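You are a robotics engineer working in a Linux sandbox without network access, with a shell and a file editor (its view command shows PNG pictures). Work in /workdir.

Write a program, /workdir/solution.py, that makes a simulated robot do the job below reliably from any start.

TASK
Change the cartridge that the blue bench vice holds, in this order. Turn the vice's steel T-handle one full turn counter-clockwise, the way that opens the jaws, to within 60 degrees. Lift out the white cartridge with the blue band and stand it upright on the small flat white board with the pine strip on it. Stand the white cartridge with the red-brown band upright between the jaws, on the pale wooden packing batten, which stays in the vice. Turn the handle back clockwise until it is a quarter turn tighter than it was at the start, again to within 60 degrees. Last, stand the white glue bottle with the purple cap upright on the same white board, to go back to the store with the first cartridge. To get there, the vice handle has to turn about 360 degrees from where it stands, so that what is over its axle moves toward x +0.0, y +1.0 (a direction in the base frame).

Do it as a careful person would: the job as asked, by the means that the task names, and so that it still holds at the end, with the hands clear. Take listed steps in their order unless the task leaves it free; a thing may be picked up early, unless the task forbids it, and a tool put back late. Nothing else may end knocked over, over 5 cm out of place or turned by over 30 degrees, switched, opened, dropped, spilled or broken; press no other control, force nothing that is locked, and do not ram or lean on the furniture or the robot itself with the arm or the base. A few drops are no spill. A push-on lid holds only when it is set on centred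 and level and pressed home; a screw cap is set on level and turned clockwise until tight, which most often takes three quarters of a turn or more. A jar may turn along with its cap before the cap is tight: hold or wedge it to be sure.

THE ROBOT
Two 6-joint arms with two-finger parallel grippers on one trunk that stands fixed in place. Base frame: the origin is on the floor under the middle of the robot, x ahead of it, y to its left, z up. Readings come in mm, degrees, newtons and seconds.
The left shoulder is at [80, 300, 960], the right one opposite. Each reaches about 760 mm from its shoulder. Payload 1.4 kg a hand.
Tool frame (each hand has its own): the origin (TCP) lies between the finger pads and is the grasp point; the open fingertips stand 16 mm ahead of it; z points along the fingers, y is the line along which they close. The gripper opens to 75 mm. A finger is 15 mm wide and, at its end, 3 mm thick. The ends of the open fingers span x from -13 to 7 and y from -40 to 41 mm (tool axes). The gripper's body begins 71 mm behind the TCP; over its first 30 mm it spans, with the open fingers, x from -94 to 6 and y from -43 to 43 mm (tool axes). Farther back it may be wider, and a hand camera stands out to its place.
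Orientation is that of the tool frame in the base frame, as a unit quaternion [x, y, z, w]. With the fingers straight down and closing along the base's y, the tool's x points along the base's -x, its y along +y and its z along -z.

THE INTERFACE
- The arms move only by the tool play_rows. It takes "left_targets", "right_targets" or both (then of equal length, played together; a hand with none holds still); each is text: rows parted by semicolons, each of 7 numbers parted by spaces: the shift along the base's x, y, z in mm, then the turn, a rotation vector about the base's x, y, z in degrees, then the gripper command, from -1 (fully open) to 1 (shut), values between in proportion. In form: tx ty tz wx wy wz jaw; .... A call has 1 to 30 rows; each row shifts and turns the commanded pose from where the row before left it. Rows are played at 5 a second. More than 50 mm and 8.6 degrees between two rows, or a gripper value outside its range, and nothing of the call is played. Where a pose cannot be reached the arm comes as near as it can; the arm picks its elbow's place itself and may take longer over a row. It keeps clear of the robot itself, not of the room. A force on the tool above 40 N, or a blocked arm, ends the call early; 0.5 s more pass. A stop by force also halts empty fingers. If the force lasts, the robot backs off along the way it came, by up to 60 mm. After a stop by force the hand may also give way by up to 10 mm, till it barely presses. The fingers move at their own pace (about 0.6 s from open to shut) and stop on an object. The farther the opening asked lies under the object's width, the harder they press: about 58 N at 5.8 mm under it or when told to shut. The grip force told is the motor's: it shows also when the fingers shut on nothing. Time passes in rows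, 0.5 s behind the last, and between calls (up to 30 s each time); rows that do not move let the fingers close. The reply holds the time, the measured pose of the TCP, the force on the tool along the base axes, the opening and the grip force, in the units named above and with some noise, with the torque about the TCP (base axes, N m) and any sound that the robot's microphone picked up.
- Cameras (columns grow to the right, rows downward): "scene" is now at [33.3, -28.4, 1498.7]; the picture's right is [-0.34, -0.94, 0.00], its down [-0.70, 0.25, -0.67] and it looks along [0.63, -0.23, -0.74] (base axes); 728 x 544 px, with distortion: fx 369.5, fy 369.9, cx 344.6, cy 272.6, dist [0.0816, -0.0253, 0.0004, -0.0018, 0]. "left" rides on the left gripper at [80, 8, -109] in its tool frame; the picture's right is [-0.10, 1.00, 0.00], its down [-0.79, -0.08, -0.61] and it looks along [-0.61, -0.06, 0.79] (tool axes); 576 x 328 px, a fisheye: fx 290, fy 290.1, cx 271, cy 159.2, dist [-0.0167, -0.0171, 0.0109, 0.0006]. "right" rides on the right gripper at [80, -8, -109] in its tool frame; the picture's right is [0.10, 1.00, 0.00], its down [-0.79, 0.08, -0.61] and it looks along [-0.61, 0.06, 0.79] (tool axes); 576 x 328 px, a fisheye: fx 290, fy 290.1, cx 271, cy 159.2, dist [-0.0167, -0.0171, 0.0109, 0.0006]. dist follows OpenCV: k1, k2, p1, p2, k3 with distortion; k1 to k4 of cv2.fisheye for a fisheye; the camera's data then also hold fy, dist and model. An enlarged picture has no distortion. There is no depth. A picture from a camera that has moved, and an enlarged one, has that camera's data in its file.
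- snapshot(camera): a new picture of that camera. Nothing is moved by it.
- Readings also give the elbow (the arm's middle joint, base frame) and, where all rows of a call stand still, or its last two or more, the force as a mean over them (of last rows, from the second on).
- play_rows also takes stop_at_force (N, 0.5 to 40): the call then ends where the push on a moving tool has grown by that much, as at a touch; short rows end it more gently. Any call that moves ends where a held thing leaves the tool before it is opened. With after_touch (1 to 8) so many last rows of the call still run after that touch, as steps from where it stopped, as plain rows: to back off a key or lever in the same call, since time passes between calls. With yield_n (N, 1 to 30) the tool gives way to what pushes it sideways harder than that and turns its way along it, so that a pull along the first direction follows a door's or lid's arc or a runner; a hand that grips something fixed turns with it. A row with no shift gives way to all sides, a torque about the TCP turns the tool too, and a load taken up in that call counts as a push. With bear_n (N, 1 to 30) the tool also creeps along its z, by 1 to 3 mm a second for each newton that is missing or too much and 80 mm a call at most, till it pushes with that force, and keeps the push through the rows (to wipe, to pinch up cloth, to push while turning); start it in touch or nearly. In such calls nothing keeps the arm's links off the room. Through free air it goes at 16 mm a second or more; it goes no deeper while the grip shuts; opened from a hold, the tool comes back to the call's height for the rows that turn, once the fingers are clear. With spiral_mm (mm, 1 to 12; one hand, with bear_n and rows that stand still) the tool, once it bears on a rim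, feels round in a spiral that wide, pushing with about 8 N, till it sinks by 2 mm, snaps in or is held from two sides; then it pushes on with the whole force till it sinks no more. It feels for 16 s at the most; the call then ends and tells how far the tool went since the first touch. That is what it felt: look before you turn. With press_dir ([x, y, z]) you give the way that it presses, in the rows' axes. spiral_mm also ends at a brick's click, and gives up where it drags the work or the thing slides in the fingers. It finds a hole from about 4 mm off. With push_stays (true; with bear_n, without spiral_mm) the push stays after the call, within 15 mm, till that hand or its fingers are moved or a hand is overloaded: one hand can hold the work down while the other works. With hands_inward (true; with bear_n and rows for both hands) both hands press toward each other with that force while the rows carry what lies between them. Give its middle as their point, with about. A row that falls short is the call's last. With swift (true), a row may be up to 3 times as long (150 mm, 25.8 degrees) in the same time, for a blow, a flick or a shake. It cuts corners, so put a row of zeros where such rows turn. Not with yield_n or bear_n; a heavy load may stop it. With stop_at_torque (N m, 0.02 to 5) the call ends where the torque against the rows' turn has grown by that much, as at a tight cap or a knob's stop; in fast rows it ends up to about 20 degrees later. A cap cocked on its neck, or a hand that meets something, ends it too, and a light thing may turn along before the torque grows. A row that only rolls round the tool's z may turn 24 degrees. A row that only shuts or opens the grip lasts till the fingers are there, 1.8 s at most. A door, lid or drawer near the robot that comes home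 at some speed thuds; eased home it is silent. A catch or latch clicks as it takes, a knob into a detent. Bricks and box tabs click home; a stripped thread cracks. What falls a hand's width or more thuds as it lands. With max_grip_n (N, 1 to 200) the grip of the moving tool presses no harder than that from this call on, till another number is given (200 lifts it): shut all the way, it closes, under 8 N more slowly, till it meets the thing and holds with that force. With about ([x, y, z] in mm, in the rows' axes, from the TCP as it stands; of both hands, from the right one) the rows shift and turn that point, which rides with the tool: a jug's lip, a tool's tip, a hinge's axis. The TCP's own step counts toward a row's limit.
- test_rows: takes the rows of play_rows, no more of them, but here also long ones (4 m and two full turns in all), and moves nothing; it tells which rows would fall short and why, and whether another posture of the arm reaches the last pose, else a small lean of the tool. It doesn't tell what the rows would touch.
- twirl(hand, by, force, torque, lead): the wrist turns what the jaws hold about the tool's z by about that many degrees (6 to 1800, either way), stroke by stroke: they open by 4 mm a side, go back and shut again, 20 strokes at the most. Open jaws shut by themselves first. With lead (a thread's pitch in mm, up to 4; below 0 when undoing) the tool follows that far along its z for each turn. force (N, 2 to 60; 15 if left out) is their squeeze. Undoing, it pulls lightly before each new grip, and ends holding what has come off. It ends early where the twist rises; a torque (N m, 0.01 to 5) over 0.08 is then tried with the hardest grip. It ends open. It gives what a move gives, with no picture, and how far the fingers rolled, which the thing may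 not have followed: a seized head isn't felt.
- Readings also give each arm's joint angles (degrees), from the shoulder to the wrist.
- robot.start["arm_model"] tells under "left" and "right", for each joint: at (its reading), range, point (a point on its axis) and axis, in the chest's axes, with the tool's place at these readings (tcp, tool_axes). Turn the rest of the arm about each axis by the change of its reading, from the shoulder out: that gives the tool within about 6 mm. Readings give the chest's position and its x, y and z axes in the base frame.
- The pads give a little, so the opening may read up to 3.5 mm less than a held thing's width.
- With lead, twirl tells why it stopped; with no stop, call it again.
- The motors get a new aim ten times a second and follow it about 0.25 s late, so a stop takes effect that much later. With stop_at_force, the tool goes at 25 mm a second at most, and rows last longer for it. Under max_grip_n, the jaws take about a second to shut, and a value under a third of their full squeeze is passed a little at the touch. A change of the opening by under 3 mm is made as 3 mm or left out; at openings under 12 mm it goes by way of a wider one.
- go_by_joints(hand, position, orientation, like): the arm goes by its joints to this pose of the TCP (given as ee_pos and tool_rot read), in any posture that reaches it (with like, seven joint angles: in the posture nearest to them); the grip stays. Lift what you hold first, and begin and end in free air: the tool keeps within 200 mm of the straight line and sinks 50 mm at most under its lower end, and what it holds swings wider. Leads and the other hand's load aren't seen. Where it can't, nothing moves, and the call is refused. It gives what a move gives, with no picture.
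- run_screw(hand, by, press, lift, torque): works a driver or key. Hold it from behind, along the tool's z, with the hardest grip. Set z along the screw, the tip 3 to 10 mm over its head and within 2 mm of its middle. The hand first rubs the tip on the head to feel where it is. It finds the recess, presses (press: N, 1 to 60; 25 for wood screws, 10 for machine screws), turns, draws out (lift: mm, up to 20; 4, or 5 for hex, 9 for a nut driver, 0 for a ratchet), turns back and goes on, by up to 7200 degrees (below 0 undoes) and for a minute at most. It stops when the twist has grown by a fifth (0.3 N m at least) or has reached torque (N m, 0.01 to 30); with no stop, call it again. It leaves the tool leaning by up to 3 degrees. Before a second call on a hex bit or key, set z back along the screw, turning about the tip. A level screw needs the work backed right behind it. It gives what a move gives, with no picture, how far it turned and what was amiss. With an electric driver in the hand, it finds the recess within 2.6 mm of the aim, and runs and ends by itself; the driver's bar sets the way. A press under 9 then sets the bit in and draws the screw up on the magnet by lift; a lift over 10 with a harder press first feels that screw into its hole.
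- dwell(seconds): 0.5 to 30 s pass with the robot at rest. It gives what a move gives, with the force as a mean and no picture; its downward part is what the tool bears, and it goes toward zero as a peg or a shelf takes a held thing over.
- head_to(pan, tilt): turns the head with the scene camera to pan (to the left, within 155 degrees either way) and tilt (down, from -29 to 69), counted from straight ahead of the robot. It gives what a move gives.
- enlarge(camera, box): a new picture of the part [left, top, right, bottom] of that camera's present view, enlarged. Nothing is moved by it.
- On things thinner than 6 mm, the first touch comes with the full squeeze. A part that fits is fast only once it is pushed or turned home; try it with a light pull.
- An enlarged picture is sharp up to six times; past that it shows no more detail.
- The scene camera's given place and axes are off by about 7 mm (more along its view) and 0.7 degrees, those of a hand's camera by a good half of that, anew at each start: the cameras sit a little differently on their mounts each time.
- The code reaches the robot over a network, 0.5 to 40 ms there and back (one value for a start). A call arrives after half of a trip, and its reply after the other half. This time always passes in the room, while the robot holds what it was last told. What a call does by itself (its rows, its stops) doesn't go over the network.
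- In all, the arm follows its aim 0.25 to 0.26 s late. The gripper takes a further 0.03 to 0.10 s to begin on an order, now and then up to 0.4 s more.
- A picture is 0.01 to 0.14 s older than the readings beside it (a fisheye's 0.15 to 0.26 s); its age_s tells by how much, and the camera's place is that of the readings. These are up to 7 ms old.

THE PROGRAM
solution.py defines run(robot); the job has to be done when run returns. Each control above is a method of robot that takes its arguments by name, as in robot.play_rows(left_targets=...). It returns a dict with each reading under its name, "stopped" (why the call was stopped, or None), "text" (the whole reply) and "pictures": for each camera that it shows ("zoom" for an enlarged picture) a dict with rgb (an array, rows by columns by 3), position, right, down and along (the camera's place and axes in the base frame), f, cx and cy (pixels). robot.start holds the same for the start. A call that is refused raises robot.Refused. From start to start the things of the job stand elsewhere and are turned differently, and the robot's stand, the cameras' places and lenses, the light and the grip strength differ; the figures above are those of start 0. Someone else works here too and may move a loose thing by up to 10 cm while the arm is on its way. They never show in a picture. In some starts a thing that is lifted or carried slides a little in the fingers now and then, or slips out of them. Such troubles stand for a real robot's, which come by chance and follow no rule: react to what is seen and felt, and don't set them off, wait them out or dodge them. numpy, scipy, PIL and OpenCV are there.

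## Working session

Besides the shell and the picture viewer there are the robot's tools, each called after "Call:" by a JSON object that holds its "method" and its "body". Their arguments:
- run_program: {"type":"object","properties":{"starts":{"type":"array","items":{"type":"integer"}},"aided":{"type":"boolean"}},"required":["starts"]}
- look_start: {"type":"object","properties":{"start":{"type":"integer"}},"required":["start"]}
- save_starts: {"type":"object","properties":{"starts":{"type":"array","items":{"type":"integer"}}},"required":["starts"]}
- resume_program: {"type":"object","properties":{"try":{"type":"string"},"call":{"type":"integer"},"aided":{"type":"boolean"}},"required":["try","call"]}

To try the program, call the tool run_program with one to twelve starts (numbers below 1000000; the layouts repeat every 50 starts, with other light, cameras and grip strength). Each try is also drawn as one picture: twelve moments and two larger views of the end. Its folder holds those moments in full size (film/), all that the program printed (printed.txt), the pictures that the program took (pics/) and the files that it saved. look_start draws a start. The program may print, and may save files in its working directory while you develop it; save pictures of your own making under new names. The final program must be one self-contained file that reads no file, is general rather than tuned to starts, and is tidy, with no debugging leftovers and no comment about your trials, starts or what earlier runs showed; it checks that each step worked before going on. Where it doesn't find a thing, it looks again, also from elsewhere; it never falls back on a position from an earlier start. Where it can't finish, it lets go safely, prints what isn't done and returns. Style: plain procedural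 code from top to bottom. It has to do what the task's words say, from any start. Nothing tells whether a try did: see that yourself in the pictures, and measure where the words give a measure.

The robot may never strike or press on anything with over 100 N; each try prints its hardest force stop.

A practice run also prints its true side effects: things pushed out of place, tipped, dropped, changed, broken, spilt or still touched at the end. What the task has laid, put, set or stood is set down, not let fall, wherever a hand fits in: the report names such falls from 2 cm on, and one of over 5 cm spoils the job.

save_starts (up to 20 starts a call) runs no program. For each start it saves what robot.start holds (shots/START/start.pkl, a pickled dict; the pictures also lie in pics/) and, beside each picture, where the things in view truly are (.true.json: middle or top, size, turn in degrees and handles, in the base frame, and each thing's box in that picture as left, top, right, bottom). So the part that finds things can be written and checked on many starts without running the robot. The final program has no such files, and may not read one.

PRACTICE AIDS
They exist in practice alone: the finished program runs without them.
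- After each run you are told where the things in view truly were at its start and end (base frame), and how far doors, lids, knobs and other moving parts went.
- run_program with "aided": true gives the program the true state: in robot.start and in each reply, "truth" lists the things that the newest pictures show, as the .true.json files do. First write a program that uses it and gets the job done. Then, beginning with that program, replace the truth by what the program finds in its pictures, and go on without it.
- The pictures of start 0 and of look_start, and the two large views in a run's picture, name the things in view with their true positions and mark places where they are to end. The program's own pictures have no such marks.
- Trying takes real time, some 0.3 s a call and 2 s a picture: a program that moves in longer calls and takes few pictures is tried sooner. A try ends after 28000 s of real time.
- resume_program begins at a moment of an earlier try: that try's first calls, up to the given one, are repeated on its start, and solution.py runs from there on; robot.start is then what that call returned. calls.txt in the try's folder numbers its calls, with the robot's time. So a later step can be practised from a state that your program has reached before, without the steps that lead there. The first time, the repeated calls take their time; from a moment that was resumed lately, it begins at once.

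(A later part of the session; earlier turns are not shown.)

```bash
cd /workdir; ls; ls parts; wc -l parts/*; cat parts/30_move*
```

```text
dev
parts
pics
runs
shots
solution.py
start0
v
10_kin.py
20_plan.py
30_move.py
40_world.py
50_grip.py
60_fit.py
62_models.py
64_look.py
70_handle.py
80_steps.py
  127 parts/10_kin.py
  101 parts/20_plan.py
  166 parts/30_move.py
  109 parts/40_world.py
  155 parts/50_grip.py
  150 parts/60_fit.py
   55 parts/62_models.py
  341 parts/64_look.py
  168 parts/70_handle.py
  268 parts/80_steps.py
 1640 total


# ---------------------------------------------------------------- moving
# The job is a dict: the robot, its last readings, each hand's jaw command and what is known of the things.

BRISK, CALM, SLOW = (42.0, 7.5), (24.0, 4.5), (9.0, 2.0)  # mm and degrees a row


def act(job, control, **arguments):
    reply = getattr(job["robot"], control)(**arguments)
    if "time_s" in reply:
        job["reading"] = reply
    return reply


def joints(job, hand):
    j, side = job["reading"][hand + "_joint angles"], SIDE[hand]
    return np.array([-side * j[0], j[1], j[3], j[4], side * (j[5] - 90), -side * j[6]])


def pose(job, hand):
    reading = job["reading"]
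    return np.array(reading[hand + "_ee_pos"]), Rotation.from_quat(reading[hand + "_tool_rot"]).as_matrix()


def opening(job, hand):
    return job["reading"][hand + "_gripper_width"]


def holds(job, hand, name):
    least, greatest = LOOSE[name]["widths"]
    return least - 6 < opening(job, hand) < greatest + 4


def play(job, hand, rows):
    """Plays rows of shift and turn with the hand's jaw command; tells why it was stopped, or None."""
    jaw = 1 - 2 * job["jaw"][hand] / FULL_OPENING
    for first in range(0, len(rows), 30):
        text = "; ".join(" ".join(f"{x:.3f}" for x in (*row, jaw)) for row in rows[first:first + 30])
        stopped = act(job, "play_rows", **{hand + "_targets": text})["stopped"]
        if stopped:
            return stopped
    return None


def play_by_joints(job, hand, rows):
    """Plays rows from the pose last sent, as short moves by the joints; tells why it was stopped, or None."""
    tcp, rot = job["sent"]
    for number, row in enumerate(rows):
        tcp, rot = tcp + row[:3], spin(row[3:]) @ rot
        if (len(rows) - number) % 2 == 0:
            continue
        if joint_room(solve_joints(hand, tcp, rot)) < 1:
            return "out of reach"
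        try:
            stopped = act(job, "go_by_joints", hand=hand, position=tcp.tolist(), like=job["reading"][hand + "_joint angles"],
                          orientation=Rotation.from_matrix(rot).as_quat().tolist())["stopped"]
        except job["robot"].Refused:
            return "refused"
        job["sent"] = tcp, rot
        if stopped:
            return stopped
    return None


def set_jaws(job, hand, width):
    job["jaw"][hand] = width
    play(job, hand, np.zeros((3, 6)))
    return opening(job, hand)


def rows_along(tcps, rots, speed):
    """Rows that follow a finely sampled leg of tool poses, easing in and out."""
    steps = np.hstack([np.diff(tcps, axis=0), spin_between(rots[:-1], rots[1:])])
    cost = np.maximum(np.linalg.norm(steps[:, :3], axis=1) / speed[0], np.linalg.norm(steps[:, 3:], axis=1) / speed[1])
    covered = np.concatenate([[0], np.cumsum(cost + 1e-9)])
    count = int(np.ceil(covered[-1] + 1.3))
    share = np.minimum(np.minimum(np.arange(1, count + 1), np.arange(count, 0, -1)) * 0.4 + 0.15, 1.0)
    at = np.interp(np.concatenate([[0], np.cumsum(share)]) / share.sum() * covered[-1], covered, np.arange(len(covered)))
    index = np.minimum(at.astype(int), len(steps) - 1)
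    part = (at - index)[:, None] * steps[index]
    tcps, rots = tcps[index] + part[:, :3], spin(part[:, 3:]) @ rots[index]
    return np.hstack([np.diff(tcps, axis=0), spin_between(rots[:-1], rots[1:])])


def led_pose(hand, q, point, force):
    return link_frames(hand, q + joint_lead(hand, q, point, force))[3]


def follow(job, hand, legs, speed, force=None):
    """Plays legs of joint vectors, leading the joints by what the hand's force bends them.

    A new force takes over from the old one along the first leg. A carrying move ends with a nudge up and back,
    which takes up the joints' friction. Rows count an arm as blocked that merely sags far under a load, and take
    its lead away; such an arm goes on by its joints till it lets go. Tells why the move was stopped, or None."""
    if np.isnan(np.vstack(legs)).any():
        return "out of reach"
    point, old = job["push"][hand]
    new = old if force is None else force
    job["push"][hand] = (point, new)
    rows = []
    for leg in legs:
        rows.append(rows_along(*led_pose(hand, leg, point, np.linspace(old, new, len(leg))), speed))
        old = new
    if job["load"] and force is None:
        rows.append(np.outer([10.0, -10.0], np.append(UP, np.zeros(3))))
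    stopped = (play_by_joints if job["sent"] else play)(job, hand, np.vstack(rows + [np.zeros((1, 6))]))
    if job["load"] and opening(job, hand) < LOOSE[job["load"]]["least"]:
        raise Slipped
    if job["load"] and stopped and (job["sent"] or "blocked" in stopped):
        job["sent"] = led_pose(hand, joints(job, hand), point, new)
    return stopped


def straight(hand, start, goal):
    """Joint vectors on the straight way between two tool poses."""
    swing = spin_between(start[1], goal[1])
    count = int(max(np.linalg.norm(goal[0] - start[0]) / 8, np.linalg.norm(swing) / 2)) + 3
    share = np.linspace(0, 1, count)[:, None]
    return solve_joints(hand, start[0] + share * (goal[0] - start[0]), spin(share * swing) @ start[1])


def move_to(job, hand, tcp, rot, speed=CALM, force=None):
    return follow(job, hand, [straight(hand, pose(job, hand), (tcp, rot))], speed, force)


def settle_at(job, hand, tcp, rot, within=2.0):
    """Takes out what the soft joints fall short by, but doesn't keep pushing down or sideways against something."""
    added = np.zeros(3)
    for _ in range(4):
        now, now_rot = pose(job, hand)
        there = np.linalg.norm(tcp - now) < within and np.linalg.norm(spin_between(now_rot, rot)) < 1.2
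        if there or np.linalg.norm(np.minimum(added, [np.inf, np.inf, 0])) > 30:
            break
        added += 0.8 * (tcp - now)
        move_to(job, hand, now + 0.8 * (tcp - now), spin(0.7 * spin_between(now_rot, rot)) @ now_rot)


def travel(job, hand, goal, obstacles):
    """Takes the empty hand round the obstacles to a joint vector."""
    for _ in range(3):
        width = max(opening(job, hand), job["jaw"][hand])
        legs = joint_route(hand, joints(job, hand), goal, obstacles, width) if joint_room(goal) > -5 else None
        if legs is None:
            raise Trouble(f"no clear way for the {hand} arm")
        follow(job, hand, legs, BRISK)
        if np.abs(joints(job, hand) - goal).max() < 8:
            return
    raise Trouble(f"the {hand} arm doesn't get where it should")


def rise_clear(job, hand):
    """Lifts a hand above all things on the bench, staying over the spot that it covers now."""
    middle = np.array([-44.0, 0.0, -85.0])
    tcp, rot = pose(job, hand)
    centre, yaw, pitch, leg = tcp + rot @ middle, heading(-rot[:, 0]), 0.0, [joints(job, hand)]
    for height in np.arange(centre[2] + 6, 1235, 6):
        while pitch < 90:
            tipped = spin(-pitch * turn(2, yaw)[:, 1]) @ rot
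            q = solve_joints(hand, np.array([*centre[:2], height]) - tipped @ middle, tipped)
            if joint_room(q) > 4:
                leg.append(q)
                break
            pitch += 0.5
    job["jaw"][hand] = 0.0
    follow(job, hand, [np.array(leg)], CALM)
```

```bash
cd /workdir; cat parts/80_steps*
```

```text
# ---------------------------------------------------------------- moving a thing

def held_foot(job, hand, hold):
    tcp, rot = pose(job, hand)
    return tcp + rot @ hold[0]


def grip(job, hand, name):
    """Shuts the fingers on a standing thing, anew while that turns it straighter between them."""
    width = set_jaws(job, hand, 0.0)
    for _ in range(4):
        if not holds(job, hand, name) or width < LOOSE[name]["widths"][0] + 1.5:
            break
        set_jaws(job, hand, min(width + 12, FULL_OPENING))
        before, width = width, set_jaws(job, hand, 0.0)
        note('  again', before, width) #DEBUG
        if width > before - 0.5:
            break
    return holds(job, hand, name)


def take(job, name, option, leeway):
    """Grips a standing thing, led by the hand's camera; returns the hold, or None if that fails.

    A thing that shows farther from its place than the leeway may have been moved, and is left for a new look."""
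    hand, foot, size, model = option["hand"], job["foot"][name], LOOSE[name], thing_model(name)
    tcp, rot = holding_pose(planned_hold(name, option["pitch"]), foot, option["yaw"])
    out, error = way_out(option["yaw"], option["slope"]), np.zeros(6)
    ready = tcp + out + 20 * UP * (joint_room(solve_joints(hand, tcp + out + 20 * UP, rot)) > 0)
    job["jaw"][hand] = FULL_OPENING
    travel(job, hand, solve_joints(hand, ready, rot), obstacles(job, hand))
    settle_at(job, hand, ready, rot, 6.0)
    for doubt, share in ((1.0, 0.7), (0.4, 0.0)):
        seen = see_by_hand(job, hand, name, lambda angle: placed(model, foot, turn(2, job["bottle yaw"] + angle)),
                           error, doubt)
        if seen is None or np.linalg.norm(seen[0][:2]) > leeway:
            break
        error = seen[0]
        job["offset"][hand] = error[:3]
        goal = tcp + error[:3] + share * out, spin(error[3:] * [1, 1, 0]) @ rot
        if move_to(job, hand, *goal):
            break
        settle_at(job, hand, *goal, 3.0)
    else:
        if grip(job, hand, name):
            note('  gripped', opening(job, hand), joints(job, hand), option["yaw"], job["bottle yaw"]) #DEBUG
            now, held = pose(job, hand)
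            pinch = held.T @ (foot + error[:3] + size["grip"] * UP - now) * [1, 0, 1]
            return pinch - size["grip"] * held.T @ UP, turn(2, -option["yaw"]) @ held
        set_jaws(job, hand, FULL_OPENING)
    move_to(job, hand, tcp + error[:3] + out, rot)
    return None


def bring(job, hand, hold, foot, yaw, within=3.0):
    """Takes a held thing straight to a place; tells whether it got there."""
    tcp, rot = holding_pose(hold, foot, yaw)
    move_to(job, hand, tcp, rot, SLOW)
    settle_at(job, hand, tcp, rot, within)
    note('   off', held_foot(job, hand, hold) - foot) #DEBUG
    return np.linalg.norm(held_foot(job, hand, hold) - foot) < 12


def lift(job, hand, name, hold, foot, yaw):
    """Takes over the weight of the gripped thing and raises its foot to a place; tells whether it got there."""
    job["push"][hand] = (hold[0] + LOOSE[name]["middle"] * hold[1].T @ UP, job["push"][hand][1])
    leg = straight(hand, pose(job, hand), holding_pose(hold, foot, yaw))
    follow(job, hand, [np.array([leg[0]] * 6), leg], (14.0, 2.0), LOOSE[name]["weight"] * UP)
    settle_at(job, hand, *holding_pose(hold, foot, yaw), 7.0)
    note('   lifted', held_foot(job, hand, hold) - foot) #DEBUG
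    return np.linalg.norm(held_foot(job, hand, hold) - foot) < 15


def lower_until_standing(job, hand, weight, most):
    """Lets the weight of the held thing down on what lies under it, at most so far down; tells whether it came to stand."""
    (point, force), lowest = job["push"][hand], pose(job, hand)[0][2] - most
    for _ in range(7):
        q, height = joints(job, hand), pose(job, hand)[0][2]
        if height < lowest:
            break
        step = -0.6 * weight * UP
        free_fall = height - link_frames(hand, q + joint_lead(hand, q, point, step))[3][0][2]
        force = force + step
        follow(job, hand, [np.array([q] * 6)], (4.0, 1.0), force)
        note('   lower', free_fall, height - pose(job, hand)[0][2], force[2]) #DEBUG
        if force[2] < 0 and height - pose(job, hand)[0][2] < 0.2 * free_fall:
            return True
    return False


def set_down(job, hand, name, hold, feet, yaw, sight):
    """Takes a held thing from feet[-1] down to feet[0]; tells whether it stands there, or else backs out with it.

    The height at which it touches sets the hand's offset right, along the line of sight if the thing was seen."""
    offset, number = job["offset"][hand], len(feet) - 1
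    while number > 0 and bring(job, hand, hold, feet[number] + offset, yaw):
        number -= 1
    for tolerance in (6.0, 9.0, 12.0) if number == 0 else ():
        bring(job, hand, hold, feet[0] + offset + 4 * UP, yaw)
        standing = lower_until_standing(job, hand, LOOSE[name]["weight"], 30.0)
        miss = held_foot(job, hand, hold) - feet[0] - offset
        note('   stands off', miss) #DEBUG
        if standing and np.linalg.norm(miss) < tolerance:
            job["offset"][hand] = offset
            return True
        trusted = standing and (sight is not None or abs(offset[2] + miss[2] - job["offset"][hand][2]) < 13)
        offset = offset + trusted * miss[2] * (UP if sight is None or feet[0][2] < BENCH_TOP else sight)
        lift(job, hand, name, hold, feet[1] + offset, yaw)
        if not trusted:
            break
    for foot in feet[number + 1:]:
        bring(job, hand, hold, foot + offset, yaw)
    return False


def held_yaw(job, hand, hold):
    return heading((pose(job, hand)[1] @ hold[1].T)[:, 0])


def let_go(job, hand, name, hold, slope):
    """Opens the fingers and draws them back from a thing."""
    yaw = held_yaw(job, hand, hold)
    job["foot"][name] = held_foot(job, hand, hold) - job["offset"][hand]
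    job["foot"][name][2] = level_under(job, job["foot"][name])
    job["push"][hand], job["sent"] = (np.zeros(3), np.zeros(3)), None
    set_jaws(job, hand, FULL_OPENING)
    move_to(job, hand, pose(job, hand)[0] + way_out(yaw, slope), turn(2, yaw) @ hold[1])


def plan_carry(job, hand, name, hold, start, places):
    """Feet, yaw, slope and route for the first of the places to which the held thing can be taken, or None."""
    offset = job["offset"][hand]
    for feet in places:
        merit, yaw, slope = put_stance(job, hand, name, hold, feet, offset)
        if np.isfinite(merit):
            legs = carry_route(hand, name, hold, start + np.append(offset, 0), np.append(feet[-1] + offset, yaw),
                               obstacles(job, hand, (name,), offset))
            if legs is not None:
                return feet, yaw, slope, legs
    return None


def carry(job, name, option, hold):
    """Takes the gripped thing to its goal and lets go of it there; if it won't stand there, where it came from."""
    hand, pitch, slope, feet = option["hand"], option["pitch"], option["slope"], lift_feet(name, job["foot"].pop(name))
    home, standing = goal_feet(job, name, SLOT_SPOTS[0]) if name == "blue" else feet, True
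    spots = sorted({option["spot"], *GOALS[name]}, key=lambda spot: np.abs(np.subtract(spot, option["spot"])) @ [100, 1])
    spots.sort(key=lambda spot: -min(put_stance(job, hand, name, hold, goal_feet(job, name, spot),
                                                job["offset"][hand])[0], 12))
    start, job["load"] = np.append(feet[-1], option["yaw"]), name
    try:
        for attempt in range(6):
            places = [goal_feet(job, name, spot) for spot in spots if attempt < 4] + [home] * (not standing)
            plan = plan_carry(job, hand, name, hold, start, places)
            if plan is None:
                break
            standing = False
            if not lift(job, hand, name, hold, start[:3] + job["offset"][hand], start[3]):
                continue
            feet, yaw, slope, legs = plan
            note(' carry', name, feet[0], yaw, slope, len(legs)) #DEBUG
            if not follow(job, hand, legs, CALM) and bring(job, hand, hold, feet[-1] + job["offset"][hand], yaw, 5.0):
                hold = see_sag(job, hand, hold, pitch) if name == "bottle" else see_slide(job, hand, name, hold, pitch)
                note('hover', name, hand, hold, held_foot(job, hand, hold)) #DEBUG
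                sight = see_held(job, hand, name, held_foot(job, hand, hold), yaw)
                if feet[0][2] < BOARD_TOP or not board_has_moved(job):
                    standing = set_down(job, hand, name, hold, feet, yaw, sight)
                    if standing:
                        break
                    spots = spots[1:] + spots[:1]
            start = np.append(held_foot(job, hand, hold) - job["offset"][hand], held_yaw(job, hand, hold))
            start[2] = max(start[2], feet[-1][2])
    except Slipped:
        print(f"The {TITLE[name]} has slipped out of the fingers.")
        standing = opening(job, hand) < 8
    job["load"] = None
    if not standing:
        lower_until_standing(job, hand, LOOSE[name]["weight"], 100.0)
    let_go(job, hand, name, hold, slope)


def in_place(job, name):
    """Whether a thing was last seen standing where the job wants it."""
    frame, reach = (job["vice"], (12, 65)) if name == "red" else (job["board"], (88, 138))
    return name in job["foot"] and lies_within(frame, job["foot"][name], reach)


def move_thing(job, name):
    """Moves a thing till it is seen standing at its goal."""
    failed = []
    for _ in range(6):
        survey(job)
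        if name not in job["foot"]:
            raise Trouble(f"the {TITLE[name]} isn't seen standing anywhere")
        if in_place(job, name):
            return
        option = best_option(job, name, failed[1:])[1]
        if option is None:
            raise Trouble(f"no hand can take the {TITLE[name]} to its place")
        note(name, option) #DEBUG
        hold = take(job, name, option, 50.0 if failed else 20.0)
        failed.append((option["hand"], option["pitch"]))
        if hold is not None:
            carry(job, name, option, hold)
        park(job, option["hand"])
    raise Trouble(f"the {TITLE[name]} doesn't get to its place")


# ---------------------------------------------------------------- the job

def check_places(job, names):
    """Looks at the things once more, and takes back to the board what doesn't stand on it any longer."""
    if not in_place(job, "red"):
        raise Trouble(f"the {TITLE['red']} isn't seen between the jaws")
    for name in names:
        if not in_place(job, name):
            move_thing(job, name)


def withdraw(job, hand):
    """Lets a hand set down and let go of what it holds, and takes it out of the way where there is a clear way."""
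    job["load"] = job["sent"] = None
    try:
        if job["jaw"][hand] == 0 and opening(job, hand) > 8:
            if opening(job, hand) > 30:
                lower_until_standing(job, hand, CARTRIDGE["weight"], 100.0)
            job["push"][hand] = (np.zeros(3), np.zeros(3))
            set_jaws(job, hand, FULL_OPENING)
            tcp, rot = pose(job, hand)
            move_to(job, hand, tcp - KNOB_BACK_OFF * rot[:, 2], rot)
        if "board" in job:
            park(job, hand)
    except (Trouble, job["robot"].Refused) as trouble:
        print(f"The {hand} arm stays where it is, as {trouble}.")


STEPS = [("opening the vice by a full turn", turn_handle, 360.0),
         ("standing the blue-band cartridge on the board", move_thing, "blue"),
         ("standing the red-band cartridge between the jaws", move_thing, "red"),
         ("closing the vice a quarter turn tighter than it was", turn_handle, -90.0),
         ("standing the glue bottle on the board", move_thing, "bottle"),
         ("making sure that all still stands in its place", check_places, ("blue", "bottle"))]


def run(robot):
    job = {"robot": robot, "reading": robot.start, "foot": {}, "parked": {}, "load": None, "sent": None,
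           "bottle yaw": 0.0, "crank force": 7.0, "middle": turn(2, robot.start["head pan, tilt"][0]) @ [550.0, 0.0, 900.0],
           "jaw": {hand: FULL_OPENING for hand in SIDE}, "push": {hand: (np.zeros(3), np.zeros(3)) for hand in SIDE},
           "offset": {hand: np.zeros(3) for hand in SIDE}, "handle error": {hand: np.zeros(6) for hand in SIDE}}
    job["mount"] = {"scene": np.zeros(3), **{hand: see_mount(job, hand) for hand in SIDE}}
    left_to_do = list(STEPS)
    try:
        for hand in SIDE:
            rise_clear(job, hand)
        clear_view(job)
        find_vice(job)
        survey(job)
        see_handle(job)
        while left_to_do:
            _, step, argument = left_to_do[0]
            step(job, argument)
            left_to_do.pop(0)
    except (Trouble, robot.Refused) as trouble:
        print(f"Stopped, as {trouble}. Not done: {', '.join(title for title, _, _ in left_to_do)}.")
        for hand in SIDE:
            withdraw(job, hand)
```

```bash
cd /workdir; ls runs | tail -20; cat parts/10_kin.py; cat parts/40_world.py; cat parts/50_grip.py
```

```text
037_start40
038_start40
039_start40
040_start40
041_start40
042_start40
043_start40
044_start46
045_start41
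046_start41
047_start40
049_start18
049_start40
049_start41
049_start46
049_start65
049_start73
050_start41
051_start40
051_start41
"""Changes the cartridge in the bench vice, and stands the old cartridge and the glue bottle on the white board.

The head camera finds the vice, the board and the loose things by fitting their outlines to its pictures.
Each hand's camera then tells how far that hand's readings are off, just before it grips.
After every step the arm is parked and the result is checked in a new picture.
"""
import cv2
import numpy as np
from scipy.spatial import ConvexHull
from scipy.sparse.csgraph import dijkstra
from scipy.spatial.transform import Rotation

UP = np.array([0.0, 0.0, 1.0])


class Trouble(Exception):
    """A step can't be finished."""


class Slipped(Exception):
    """What a hand was carrying has left its fingers."""


# ---------------------------------------------------------------- arm geometry
# Joint vectors are (base yaw, shoulder, elbow, wrist pitch, wrist yaw, roll) in degrees,
# with the same signs for both arms. Lengths are in mm.

SIDE = {"left": 1, "right": -1}
OTHER = {"left": "right", "right": "left"}
UPPER_ARM, WRIST_LINK = 264.0, 74.0
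FOREARM = np.array([-60.0, 0.0, 245.0])
HAND = np.array([44.0, 0.0, 166.3])
JOINT_LOW = np.array([-145.0, -88.0, 22.0, -88.0, -88.0, -118.0])
JOINT_HIGH = np.array([145.0, 118.0, 175.0, 88.0, 88.0, 118.0])
JOINT_SPRING = np.radians([80.0, 80.0, 80.0, 10.0, 10.0, 10.0])  # N m a degree
FULL_OPENING = 75.0


def turn(axis, degrees):
    """Rotation matrix (or a stack of them) about axis 0, 1 or 2."""
    a = np.radians(degrees)
    i, j = (axis + 1) % 3, (axis + 2) % 3
    rot = np.zeros(np.shape(a) + (3, 3))
    rot[..., axis, axis] = 1
    rot[..., i, i] = rot[..., j, j] = np.cos(a)
    rot[..., j, i] = np.sin(a)
    rot[..., i, j] = -np.sin(a)
    return rot


def spin(vector):
    return Rotation.from_rotvec(vector, degrees=True).as_matrix()


def spin_between(a, b):
    """Rotation vector in degrees that takes orientation a to b."""
    return Rotation.from_matrix(b @ np.swapaxes(a, -1, -2)).as_rotvec(degrees=True)


def unit(v):
    return v / np.maximum(np.linalg.norm(v, axis=-1, keepdims=True), 1e-9)


def wrap(degrees, period=360.0):
    return (degrees + period / 2) % period - period / 2


def heading(v):
    return np.degrees(np.arctan2(v[1], v[0]))


def aim(yaw, pitch):
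    """Tool orientation that points along yaw, pitch below the level, and closes level."""
    return turn(2, yaw) @ turn(1, 90.0 + pitch)


def arm_base(hand):
    return np.array([60.0, 300.0 * SIDE[hand], 960.0])


def link_frames(hand, q):
    """(origin, rotation) of upper arm, forearm, wrist and tool, for one or many joint vectors."""
    q = np.asarray(q, float)
    base = turn(2, q[..., 0])
    shoulder = arm_base(hand) + 20.0 * base[..., 0]
    upper = base @ turn(1, q[..., 1])
    elbow = shoulder + UPPER_ARM * upper[..., 2]
    fore = upper @ turn(1, q[..., 2])
    wrist = elbow + fore @ FOREARM
    link = fore @ turn(1, q[..., 3])
    tool = link @ turn(0, -q[..., 4]) @ turn(2, q[..., 5])
    tcp = wrist + WRIST_LINK * link[..., 2] + tool @ HAND
    return [(shoulder, upper), (elbow, fore), (wrist, link), (tcp, tool)]


def solve_joints(hand, tcp, rot):
    """Joint vectors for one or many tool poses; nan where the pose is out of reach."""
    d = tcp - rot @ HAND - arm_base(hand)
    yaw = np.degrees(np.arctan2(d[..., 1], d[..., 0]))
    m = turn(2, -yaw) @ rot
    side = np.degrees(np.arcsin(np.clip(m[..., 1, 2], -1, 1)))
    tip = np.degrees(np.arctan2(m[..., 0, 2], m[..., 2, 2]))
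    rest = turn(0, side) @ turn(1, -tip) @ m
    roll = np.degrees(np.arctan2(rest[..., 1, 0], rest[..., 0, 0]))
    out = np.hypot(d[..., 0], d[..., 1]) - 20.0 - WRIST_LINK * np.sin(np.radians(tip))
    rise = d[..., 2] - WRIST_LINK * np.cos(np.radians(tip))
    fore = np.linalg.norm(FOREARM)
    c = (out ** 2 + rise ** 2 - UPPER_ARM ** 2 - fore ** 2) / (2 * UPPER_ARM * fore)
    bend = np.arccos(np.where(np.abs(c) < 1, c, np.nan))
    elbow = np.degrees(bend + np.arctan2(-FOREARM[0], FOREARM[2]))
    shoulder = np.degrees(np.arctan2(out, rise) - np.arctan2(fore * np.sin(bend), UPPER_ARM + fore * np.cos(bend)))
    return np.stack([yaw, shoulder, elbow, wrap(tip - shoulder - elbow), side, roll], -1)


def joint_room(q):
    """Degrees left to the nearest joint limit; negative when out of reach."""
    return np.nan_to_num(np.minimum(q - JOINT_LOW, JOINT_HIGH - q), nan=-90.0).min(-1)


def joint_lead(hand, q, point, force):
    """Degrees by which the soft joints must be sent ahead to exert a force (N) at a point of the tool."""
    (shoulder, upper), (elbow, _), (wrist, link), (tcp, tool) = link_frames(hand, q)
    centre, across = tcp - tool @ HAND, upper[..., 1]
    axles = [(arm_base(hand), UP), (shoulder, across), (elbow, across), (wrist, across),
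             (centre, -link[..., 0]), (centre, tool[..., 2])]
    torques = [np.sum(axis * np.cross(tcp + tool @ point - on_axle, force), -1) for on_axle, axis in axles]
    return np.stack(torques, -1) / 1000 / JOINT_SPRING


# ---------------------------------------------------------------- the things of the job
# The vice's frame lies on the floor under the middle of the slot: x along the screw toward the bench, y along the jaws.
# The board's frame lies on the floor under its middle: x across the strip, away from the vice, y along the strip.

BENCH_TOP, BOARD_TOP, BATTEN_TOP = 860.0, 877.0, 823.0
HUB = np.array([-186.0, 0.0, 777.0])
KNOB_RADIUS, SCREW_LEAD = 82.0, 4.0
# For each loose thing: its height and radius, how high it is gripped, its least and greatest width there, where that
# lies in the tool frame, the least opening at which it still hangs firmly after a slide, how high it is lifted,
# the pitches at which the hand can take it, its weight (N) and how high that acts.
CARTRIDGE = dict(height=235.0, radius=24.0, grip=172.0, widths=(45.0, 48.0), pinch=np.array([-6.0, 0.0, -12.0]),
                 least=39.0, lift=35.0, pitches=(0.0, 8.0, 16.0, 24.0, 32.0, 40.0), weight=4.0, middle=110.0)
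BOTTLE = dict(height=175.0, radius=33.0, grip=82.0, widths=(41.0, 68.0), pinch=np.array([-6.0, 0.0, 5.0]),
              least=19.0, lift=50.0, pitches=(16.0, 22.0, 27.0, 32.0), weight=3.3, middle=60.0)
LOOSE = {"blue": CARTRIDGE, "red": CARTRIDGE, "bottle": BOTTLE}
TITLE = {"blue": "blue-band cartridge", "red": "red-band cartridge", "bottle": "glue bottle"}
HEAD = np.array([30.0, 0.0, 1495.0])
# All round the robot's stand, up to the top of the tallest thing: an arm keeps out of it unless it knows what is there.
WORK_SPACE = [("box", np.array([x, y, 560.0]), np.eye(3), np.array([1000.0, 1000.0, 560.0]))
              for x, y in ((1250.0, 0.0), (0.0, 1490.0), (0.0, -1490.0))]


def block(frame, low, high):
    low, high = np.array(low, float), np.array(high, float)
    return ("box", frame[0] + frame[1] @ ((low + high) / 2), frame[1], (high - low) / 2)


def lies_within(frame, point, half_sizes):
    return bool(np.all(np.abs((point - frame[0]) @ frame[1])[:2] < half_sizes))


def level_under(job, point):
    if lies_within(job["vice"], point, (30, 130)):
        return BATTEN_TOP
    return BOARD_TOP if lies_within(job["board"], point, (100, 150)) else BENCH_TOP


def knob_at(frame, angle):
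    """A knob of the T-handle; the angle counts from the top, the way that opens the jaws."""
    return frame[0] + (HUB + turn(0, -np.asarray(angle, float)) @ (KNOB_RADIUS * UP)) @ frame[1].T


def thing_rods(name, foot):
    radius, height = LOOSE[name]["radius"], LOOSE[name]["height"]
    if name == "bottle":
        return [("rod", foot + 15 * UP, foot + 95 * UP, radius), ("rod", foot, foot + (height - 8) * UP, 13.0)]
    return [("rod", foot + 12 * UP, foot + (height - 26) * UP, radius)]


def obstacles(job, hand, without=(), offset=np.zeros(3)):
    """All that a hand has to keep off; the offset is how far things seem shifted by its readings."""
    vice, board = [(origin + offset, rot) for origin, rot in (job["vice"], job["board"])]
    found = [block((offset, np.eye(3)), *STAND),
             block(vice, (38, -380, 0), (2000, 700, BENCH_TOP)),
             block(vice, (-118, -90, 750), (-54, 90, 806)),
             block(vice, (-58, -90, 760), (38, 90, BENCH_TOP)),
             block(vice, (-27, -130, 760), (38, 130, BATTEN_TOP)),
             block(board, (-100, -150, 0), (100, 150, BOARD_TOP)),
             block(board, (-22, -110, 0), (22, 110, BOARD_TOP + 18)),
             block(board, (-100, -360, 0), (300, -150, 970)),
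             block(board, (120, -500, 0), (1500, 500, 1060))]
    if "handle" not in without:
        found.append(("rod", knob_at(vice, job["handle"]), knob_at(vice, job["handle"] + 180), 14.0))
        found.append(("rod", vice[0] + vice[1] @ HUB, vice[0] + HUB[2] * UP, 14.0))
    for name, foot in job["foot"].items():
        if name not in without:
            found += thing_rods(name, foot + offset)
    centres = arm_balls(OTHER[hand], job["parked"][OTHER[hand]], FULL_OPENING)[0]
    return found + [("rod", centres[0, a], centres[0, b], 55.0) for a, b in ((0, 2), (3, 7), (7, 12))]


def work_spots(job):
    """Points that the head camera should see: the vice and the bench by it or, till that is found, a wide fan."""
    if "vice" in job:
        (origin, rot), places = job["vice"], [(x, y, 0) for x in (60, 150, 240) for y in range(0, 501, 50)]
        feet = origin + np.array(places + [(0, y, 0) for y in (-60, 0, 60)]) @ rot.T
        handle = knob_at(job["vice"], np.arange(0, 360, 45))
    else:
        feet = np.array([turn(2, pan) @ job["middle"] * [reach, reach, 0]
                         for pan in range(-30, 31, 5) for reach in (1, 1.3)])
        handle = np.zeros((0, 3))
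    return np.vstack([feet + BENCH_TOP * UP, feet + 1040 * UP, handle])


def parking_pose(hand, spots, aside):
    """The joint vector in which an arm waits high up and hides fewest spots from the head.

    Aside, it is one that rather shows those which that pose still hides."""
    poses = np.array([[SIDE[hand] * yaw, *bends, 0, 0] for yaw in (108, 138, 78, 48, 18)
                      for bends in ((10, 52, 58), (30, 35, 42), (41, 28, 15))], float)
    poses = poses[clearance(hand, poses, WORK_SPACE, FULL_OPENING) > 10]
    hidden = np.array([clearance(hand, poses, [("rod", HEAD, spot, 0.0)], FULL_OPENING) < 0 for spot in spots])
    weights = 1 + 30 * aside * hidden[:, hidden.sum(0).argmin()]
    return poses[np.argmin(weights @ hidden)]


def clear_view(job, aside=False):
    """Takes both arms out of the head camera's way, high over whatever is on the bench."""
    for hand in SIDE:
        job["parked"][hand] = parking_pose(hand, work_spots(job), aside)
        if np.abs(joints(job, hand) - job["parked"][hand]).max() > 8:
            travel(job, hand, job["parked"][hand], WORK_SPACE)


def park(job, hand):
    travel(job, hand, job["parked"][hand], obstacles(job, hand, offset=job["offset"][hand]))
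    job["offset"][hand] = np.zeros(3)


# ---------------------------------------------------------------- choosing grips
# A hold is the foot of a thing in the tool frame and the orientation of the tool that, at yaw 0, keeps the thing upright.

BACK_OFF = 85.0
# A spot is a side of the board's strip (0 for the vice's slot) and a distance along it.
BOARD_SPOTS = [(-1, along) for along in (-105, -55, 0, 25, 55, 105, 120)] + [(1, along) for along in (-105, 0, 105)]
SLOT_SPOTS, RELAY_SPOTS = [(0, 12), (0, -12)], [(0, 62), (0, -62)]
GOALS = {"blue": BOARD_SPOTS, "red": SLOT_SPOTS, "bottle": BOARD_SPOTS}


def planned_hold(name, pitch):
    rot = aim(0.0, pitch)
    return LOOSE[name]["pinch"] - LOOSE[name]["grip"] * rot.T @ UP, rot


def holding_pose(hold, foot, yaw):
    """Tool pose that has a held thing stand upright at a place; foot and yaw may be stacks."""
    rot = turn(2, yaw) @ hold[1]
    return foot - rot @ hold[0], rot


def way_out(yaw, slope):
    """The step by which the open fingers leave a thing."""
    return -BACK_OFF * aim(yaw, slope)[..., 2]


def best_stance(hand, hold, feet, blockers, wanted_yaw, askew_cost):
    """(merit, yaw, slope of the way out) for a hand that comes to a thing at feet[0] and moves it through the other feet.

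    It costs merit to point across the wanted yaw, or to carry with the arm almost stretched."""
    direct, pitch = heading(feet[0] - arm_base(hand)), round(np.degrees(np.arcsin(-hold[1][2, 2])))
    yaws = direct + np.arange(-75.0, 76.0, 7.5)
    held = np.array([solve_joints(hand, *holding_pose(hold, foot, yaws)) for foot in feet])
    best, in_reach = (-np.inf, direct, pitch), joint_room(held).min(0) > 0
    if not in_reach.any():
        return best
    yaws, held = yaws[in_reach], held[:, in_reach]
    room = clearance(hand, held.reshape(-1, 6), blockers, 60.0).reshape(len(feet), -1).min(0)
    merit = np.minimum(room, 4 * joint_room(held).min(0))
    cost = askew_cost * np.minimum(np.abs(wrap(yaws - wanted_yaw, 180)) / 45, 1) ** 2 + 0.06 * np.abs(yaws - direct)
    cost += np.interp(held[..., 2].min(0), (20, 48, 55, 62), (80, 32, 6, 0))
    tcp, rot = holding_pose(hold, feet[0], yaws)
    for slope in {0, pitch, pitch + 25}:
        out = np.array([solve_joints(hand, tcp + share * way_out(yaws, slope), rot) for share in (0, 0.33, 0.67, 1)])
        room = clearance(hand, out.reshape(-1, 6), blockers, FULL_OPENING).reshape(4, -1).min(0)
        total = np.minimum(np.minimum(merit, room), 4 * joint_room(out).min(0))
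        total = np.where(total > 4, np.minimum(total, 35 + 0.1 * total) - cost - 0.08 * abs(slope - pitch), -np.inf)
        best = max(best, (total.max(), yaws[total.argmax()], slope))
    return best


def goal_feet(job, name, spot):
    """The way of a thing's foot from where it is to stand out into the free air.

    The slot is left by its nearer end, the board on a slant toward the robot, which spares the arm some reach."""
    side, along = spot
    if side == 0:
        frame, slide, end = job["vice"], BATTEN_TOP + 17, np.sign(along)
        way = [(-1, along, BATTEN_TOP), (-2, along, slide), (-2, 80 * end, slide), (-2, 108 * end, slide),
               (-4, 128 * end, slide), (-4, 128 * end, BENCH_TOP + 40)]
    else:
        frame, across = job["board"], side * (64 if name == "bottle" else 62)
        way = [(across, along, BOARD_TOP), (across - 14 * (side < 0), along, BOARD_TOP + 45)]
    return frame[0] + np.array(way) @ frame[1].T


def lift_feet(name, foot):
    return np.array([foot, [*foot[:2], max(foot[2] + 30, BENCH_TOP + LOOSE[name]["lift"])]])


def put_stance(job, hand, name, hold, feet, offset=np.zeros(3)):
    """The best stance in which to set a thing down, its merit capped by the room between it and the other things."""
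    others = [rod for other, foot in job["foot"].items() if other != name for rod in thing_rods(other, foot)]
    free = min([distance_to(rod, feet + 50 * UP).min() - LOOSE[name]["radius"] for rod in others] + [99])
    if free < 10:
        return -np.inf, 0.0, 0.0
    merit, yaw, slope = best_stance(hand, hold, feet + offset, obstacles(job, hand, (name,), offset),
                                    heading(job["board"][1][:, 1]), 5.0 * (name == "bottle"))
    return min(merit, 0.8 * free), yaw, slope


def grip_options(job, name):
    """Ways to move a thing on from where it stands, the best first.

    The blue cartridge may first go toward an end of the slot, where the other hand reaches it."""
    options, relay = [], name == "blue" and lies_within(job["vice"], job["foot"][name], (30, 35))
    for hand in SIDE:
        blockers = obstacles(job, hand, (name,))
        for pitch in LOOSE[name]["pitches"]:
            hold = planned_hold(name, pitch)
            take = best_stance(hand, hold, lift_feet(name, job["foot"][name]), blockers,
                               job["bottle yaw"], 18.0 * (name == "bottle"))
            for spot in GOALS[name] + RELAY_SPOTS * relay if np.isfinite(take[0]) else ():
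                put = put_stance(job, hand, name, hold, goal_feet(job, name, spot))[0]
                merit = min(take[0], put, 150 - abs(spot[1])) + 0.1 * (take[0] + put) - 0.1 * abs(pitch - 20)
                merit -= 12 * (spot[0] > 0) + 24 * (spot in RELAY_SPOTS)
                if np.isfinite(merit):
                    options.append(dict(merit=merit, hand=hand, pitch=pitch, yaw=take[1], slope=take[2], spot=spot))
    return sorted(options, key=lambda option: -option["merit"])


def later_merit(job, blue_foot):
    """How well the red cartridge and then the bottle can be moved with the blue cartridge standing at a place."""
    later, total = {**job, "foot": {**job["foot"], "blue": blue_foot}}, 0.0
    for name in ("red", "bottle"):
        total += best_option(later, name)[0] if name in job["foot"] else 0.0
        later["foot"]["red"] = goal_feet(job, "red", SLOT_SPOTS[0])[0]
    return total


def best_option(job, name, failed=()):
    """(merit, option) of the best way to move a thing on, if possible unlike those that failed; there may be no option.

    A spot for the blue cartridge costs what it takes from the later steps."""
    options, best, tried = grip_options(job, name), (-np.inf, None), set()
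    unhindered = later_merit(job, -1000 * UP) if name == "blue" else 0.0
    for option in [option for option in options if (option["hand"], option["pitch"]) not in failed] or options:
        merit, spot, foot = option["merit"], option["spot"], goal_feet(job, name, option["spot"])[0]
        if spot in tried or merit <= best[0]:
            continue
        tried.add(spot)
        if spot in RELAY_SPOTS:
            merit = min(merit, best_option({**job, "foot": {**job["foot"], name: foot}}, name)[0] - 5)
        elif name == "blue":
            merit -= unhindered - later_merit(job, foot)
        best = max(best, (merit, option), key=lambda pair: pair[0])
    return max(best[0], -60.0), best[1]


def carry_route(hand, name, hold, start, goal, blockers):
    """Legs of joint vectors that carry an upright thing; start and goal are (x, y, z of its foot, yaw)."""
    size = LOOSE[name]
    load = [(*(hold[0] + z * hold[1].T @ UP), size["radius"] + 2)
            for z in np.arange(size["radius"] - 3, size["height"] - 15, 30.0)]

    def to_joints(states):
        return solve_joints(hand, *holding_pose(hold, states[:, :3], states[:, 3]))

    def room(states):
        q = to_joints(states)
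        return np.minimum(clearance(hand, q, blockers, size["widths"][1], load), 8 * joint_room(q))

    step = np.array([10.0, 10.0, 7.0, 3.0])
    rng = np.random.default_rng(2)
    goal = np.append(goal[:3], start[3] + wrap(goal[3] - start[3]))
    for margin, spread in ((28.0, 1.0), (18.0, 1.6), (10.0, 2.4)):
        samples = start + rng.uniform(-0.1, 1.1, (400, 1)) * (goal - start)
        samples += rng.normal(size=(400, 4)) * rng.uniform(0.2, spread, (400, 1)) * [90, 90, 0, 20]
        samples[:, 2] = BENCH_TOP + 45 + rng.exponential(30 * spread ** 2, 400)
        corners = find_route(start, goal, samples, step, room, margin)
        if corners is not None:
            return [to_joints(blend(a, b, step)) for a, b in zip(corners, corners[1:])]
    return None
```

```bash
cd /workdir; cat dev/calls.py; cat runs/051_start41/notes.txt | cut -c1-220 | tail -80
```

```text
import pickle,sys,numpy as np
np.set_printoptions(precision=1,suppress=True,linewidth=220)
run,hand,a,b=sys.argv[1],sys.argv[2],int(sys.argv[3]),int(sys.argv[4])
L=pickle.load(open(run+'/log.pkl','rb'))
for i in range(a-1,b):
    c,k,r,_,st=L[i]
    if c=="go_by_joints": print(i+1,"%.1f"%r["time_s"],"J",np.array(k["position"]),"|",np.array(r[hand+"_ee_pos"]),"F",np.array(r[hand+"_ft_force"]),r[hand+"_gripper_width"],r["stopped"]);continue
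    if c!="play_rows": print(i+1,c);continue
    rows=np.array([[float(x) for x in t.split()] for t in list(k.values())[0].split(';')])
    print(i+1,'%.1f'%r['time_s'],'n%d'%len(rows),rows[:,:6].sum(0),'|',np.array(r[hand+'_ee_pos']),'F',np.array(r[hand+'_ft_force']),'q',np.array(r[hand+'_joint angles'])[[0,1,3,4,5,6]],'w',r[hand+'_gripper_width'],r[hand+'_grasp_force'],(r['stopped'] or '')[:60],[l for l in r['text'].split('\n') if 'heard' in l])
158 hover blue left (array([167.2,   1.7,  -8.5]), array([[-0.1, -0. ,  1. ],
       [-0. ,  1. ,  0. ],
       [-1. , -0. , -0.1]])) [666.8 147.8 949.2]
160 held left blue [ -0.7 -17.9  26.5] [ -0.7 -17.9  26.5   0.    0. ] 0.00
162 board [724.5 221.2  44.6] [724.  221.3  44.5] 0.69
174    off [-0.6  0.5 -0.5]
179    off [ 1.4 -0.6  1.3]
184    lower 26.23 9.20 1.60
189    lower 27.00 1.50 -0.80
189    stands off [-2.7  0.5 -5. ]
195 board [724.5 221.2  44.6] [724.5 221.5  44.5] 0.66
197 stands blue [677.6 178.1 877. ] [ 1.7 -1.4 -6.3] 0.51 True
199 stands red [485.9 283.8 860. ] [ -0.4  -0.2 -11.7] 0.53 True
201 stands bottle [562.3 340.7 860. ] [ 7.9  2.1 54. ] 0.45 False
207 stands bottle [584.7 343.5 860. ] [-15.   -0.2  52.5] 0.46 False
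215 stands bottle [585.6 343.3 860. ] [-16.1  -0.   51.7] 0.46 False
220 hand left board [17.4 -2.4 -1.5 -0.  -5.5 -2.8  1.3] 0.35 False
223 stands bottle [556.4 340.5 860. ] [13.8  2.4 53.4] 0.46 False
223 stands bottle [556.4 340.5 860. ] [ 3.5  1.6 42.5] 0.51 True
225 board [724.5 221.5  44.5] [724.3 221.4  44.6] 0.66
227 stands blue [679.3 176.7 877. ] [ 0.3  0.1 -9. ] 0.50 True
229 stands red [485.5 283.6 860. ] [  0.1   0.2 -13.3] 0.52 True
231 stands bottle [559.9 342.  860. ] [ 9.9  0.6 53.9] 0.45 False
237 stands bottle [584.4 343.2 860. ] [-14.6  -0.   53.7] 0.45 False
245 stands bottle [583.3 343.1 860. ] [-13.9  -0.   52.6] 0.46 False
250 hand left board [19.1 -3.7  5.6  0.1 -4.8 -2.5 -0.9] 0.35 False
253 stands bottle [551.1 340.6 860. ] [19.   2.2 52.6] 0.46 False
253 stands bottle [551.1 340.6 860. ] [ 7.4  1.2 42.5] 0.47 True
253 red {'merit': np.float64(44.95835941161866), 'hand': 'left', 'pitch': 8.0, 'yaw': np.float64(35.3217956856596), 'slope': 8, 'spot': (0, 12)}
255 hand left red [ 2.  -4.9 13.6 -2.1 -3.9 -1.9 -3.2] 0.44 True
257 hand left red [ 1.5 -2.4 15.7 -2.1 -3.7 -1.8 -0.3] 0.46 True
260   gripped 45.00 [-18.6   0.  129.4 -29.4  52.9 -11.8] 35.32 42.46
262    lifted [ 2.1 -0.4  4.9]
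262  carry red [671.4 -13.8 823. ] -34.78 6 1
264    off [-1.1  0.1 -2.5]
265 slide red [-0.8  1.2  0.8  0.1  0.8] 0.48
265 hover red left (array([164. ,  11.4,   4.9]), array([[-0.1,  0. ,  1. ],
       [-0.1,  1. , -0. ],
       [-1. , -0.1, -0.1]])) [588.   64.7 914.8]
267 held left red [ 1.5 -2.4 15.7] [18.4 -9.4 20.9 -0.7 -0.8] 0.57
270    off [ 0.7 -0.3  0.2]
271    off [ 0.9 -0.3  0.8]
272    off [-1.   1.4 -1.1]
273 STOP stopped in row 8 (left hand): the arm was blocked; the commanded pose is now the measured one
285    off [-2.6 -2.1 -4.2]
300    off [-0.8 -0.6 -1.2]
315    off [ 1.3 -4.3  3.7]
321    lower 33.48 1.20 1.60
327    lower 33.75 2.50 -0.80
327    stands off [ 1.2 -6.   4.1]
342    lifted [-2.   1.8 -2.9]
351    off [ 0.1 -2.3  1.7]
357    lower 32.86 2.80 1.60
363    lower 33.80 1.80 -0.80
363    stands off [-0.7 -3.2  1.2]
366 SOUND ['heard: thud, thud, thud']
369 board [724.3 221.4  44.6] [724.4 221.3  44.8] 0.64
371 stands blue [679.6 176.9 877. ] [-0.1  0.3 -8.6] 0.51 True
373 stands red [670.7 -16.9 823. ] [25.6 -3.6 -2.3] -0.05 False
379 stands red [519.3 -55.3 860. ] [ 30.8 -17.4 -15.3] 0.05 False
381 stands red [316.8  -2.4 860. ] [-21.9 -28.5  37.1] -0.00 False
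389 stands red [327.6  -4.4 860. ] [  7.3 -35.3 -25.5] 0.07 True
394 hand left board [ 36.7 -10.6   0.2  -1.2  -4.1  -1.9   1.8] 0.49 False
398 hand right board [26.1 22.8 20.3  1.   1.3 -1.3  0.4] 0.53 False
401 stands red [ 397.  -225.6  860. ] [-8.4 -0.7  0.8] -0.02 False
401 stands red [ 397.  -225.6  860. ] [-12.   -5.    3.3] 0.13 True
404 hand left board [ 24.8 -16.3  11.7   2.4  -3.1  -0.1   1.1] 0.55 False
407 stands red [128.7 687.9 860. ] [0. 0. 0.] 0.00 False
407 stands red [128.7 687.9 860. ] [-9.9 30.1 45.9] 0.23 True
410 hand right board [21.2  2.  -0.3  1.8  2.   0.2  2.3] 0.48 False
414 hand left board [ 34.2 -10.6  -2.5  -4.   -3.   -2.6  -2.2] 0.35 False
417 stands red [ 210.1 -967.8  860. ] [-5.4 -8.6 15. ] 0.14 True
417 stands red [ 210.1 -967.8  860. ] [-18.7  -0.6   1.1] -0.12 True
419 stands red [ 301.6 -402.7  860. ] [-18.9   9.1  -4.4] -0.02 False
419 stands red [ 301.6 -402.7  860. ] [ 1.7 18.7 15.7] 0.05 True
421 stands red [ -96. -769.  860.] [ 25.2  14.6 -13.9] -0.04 True
421 stands red [ -96. -769.  860.] [49.1  1.5 -7.2] 0.03 False
424 hand right board [17.2 17.2 21.7 -0.1 -1.2 -1.6 -0.3] 0.44 False
427 stands bottle [558.5 341.9 860. ] [ 9.2  0.7 46.6] 0.47 True
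429 cpu 95.70
```

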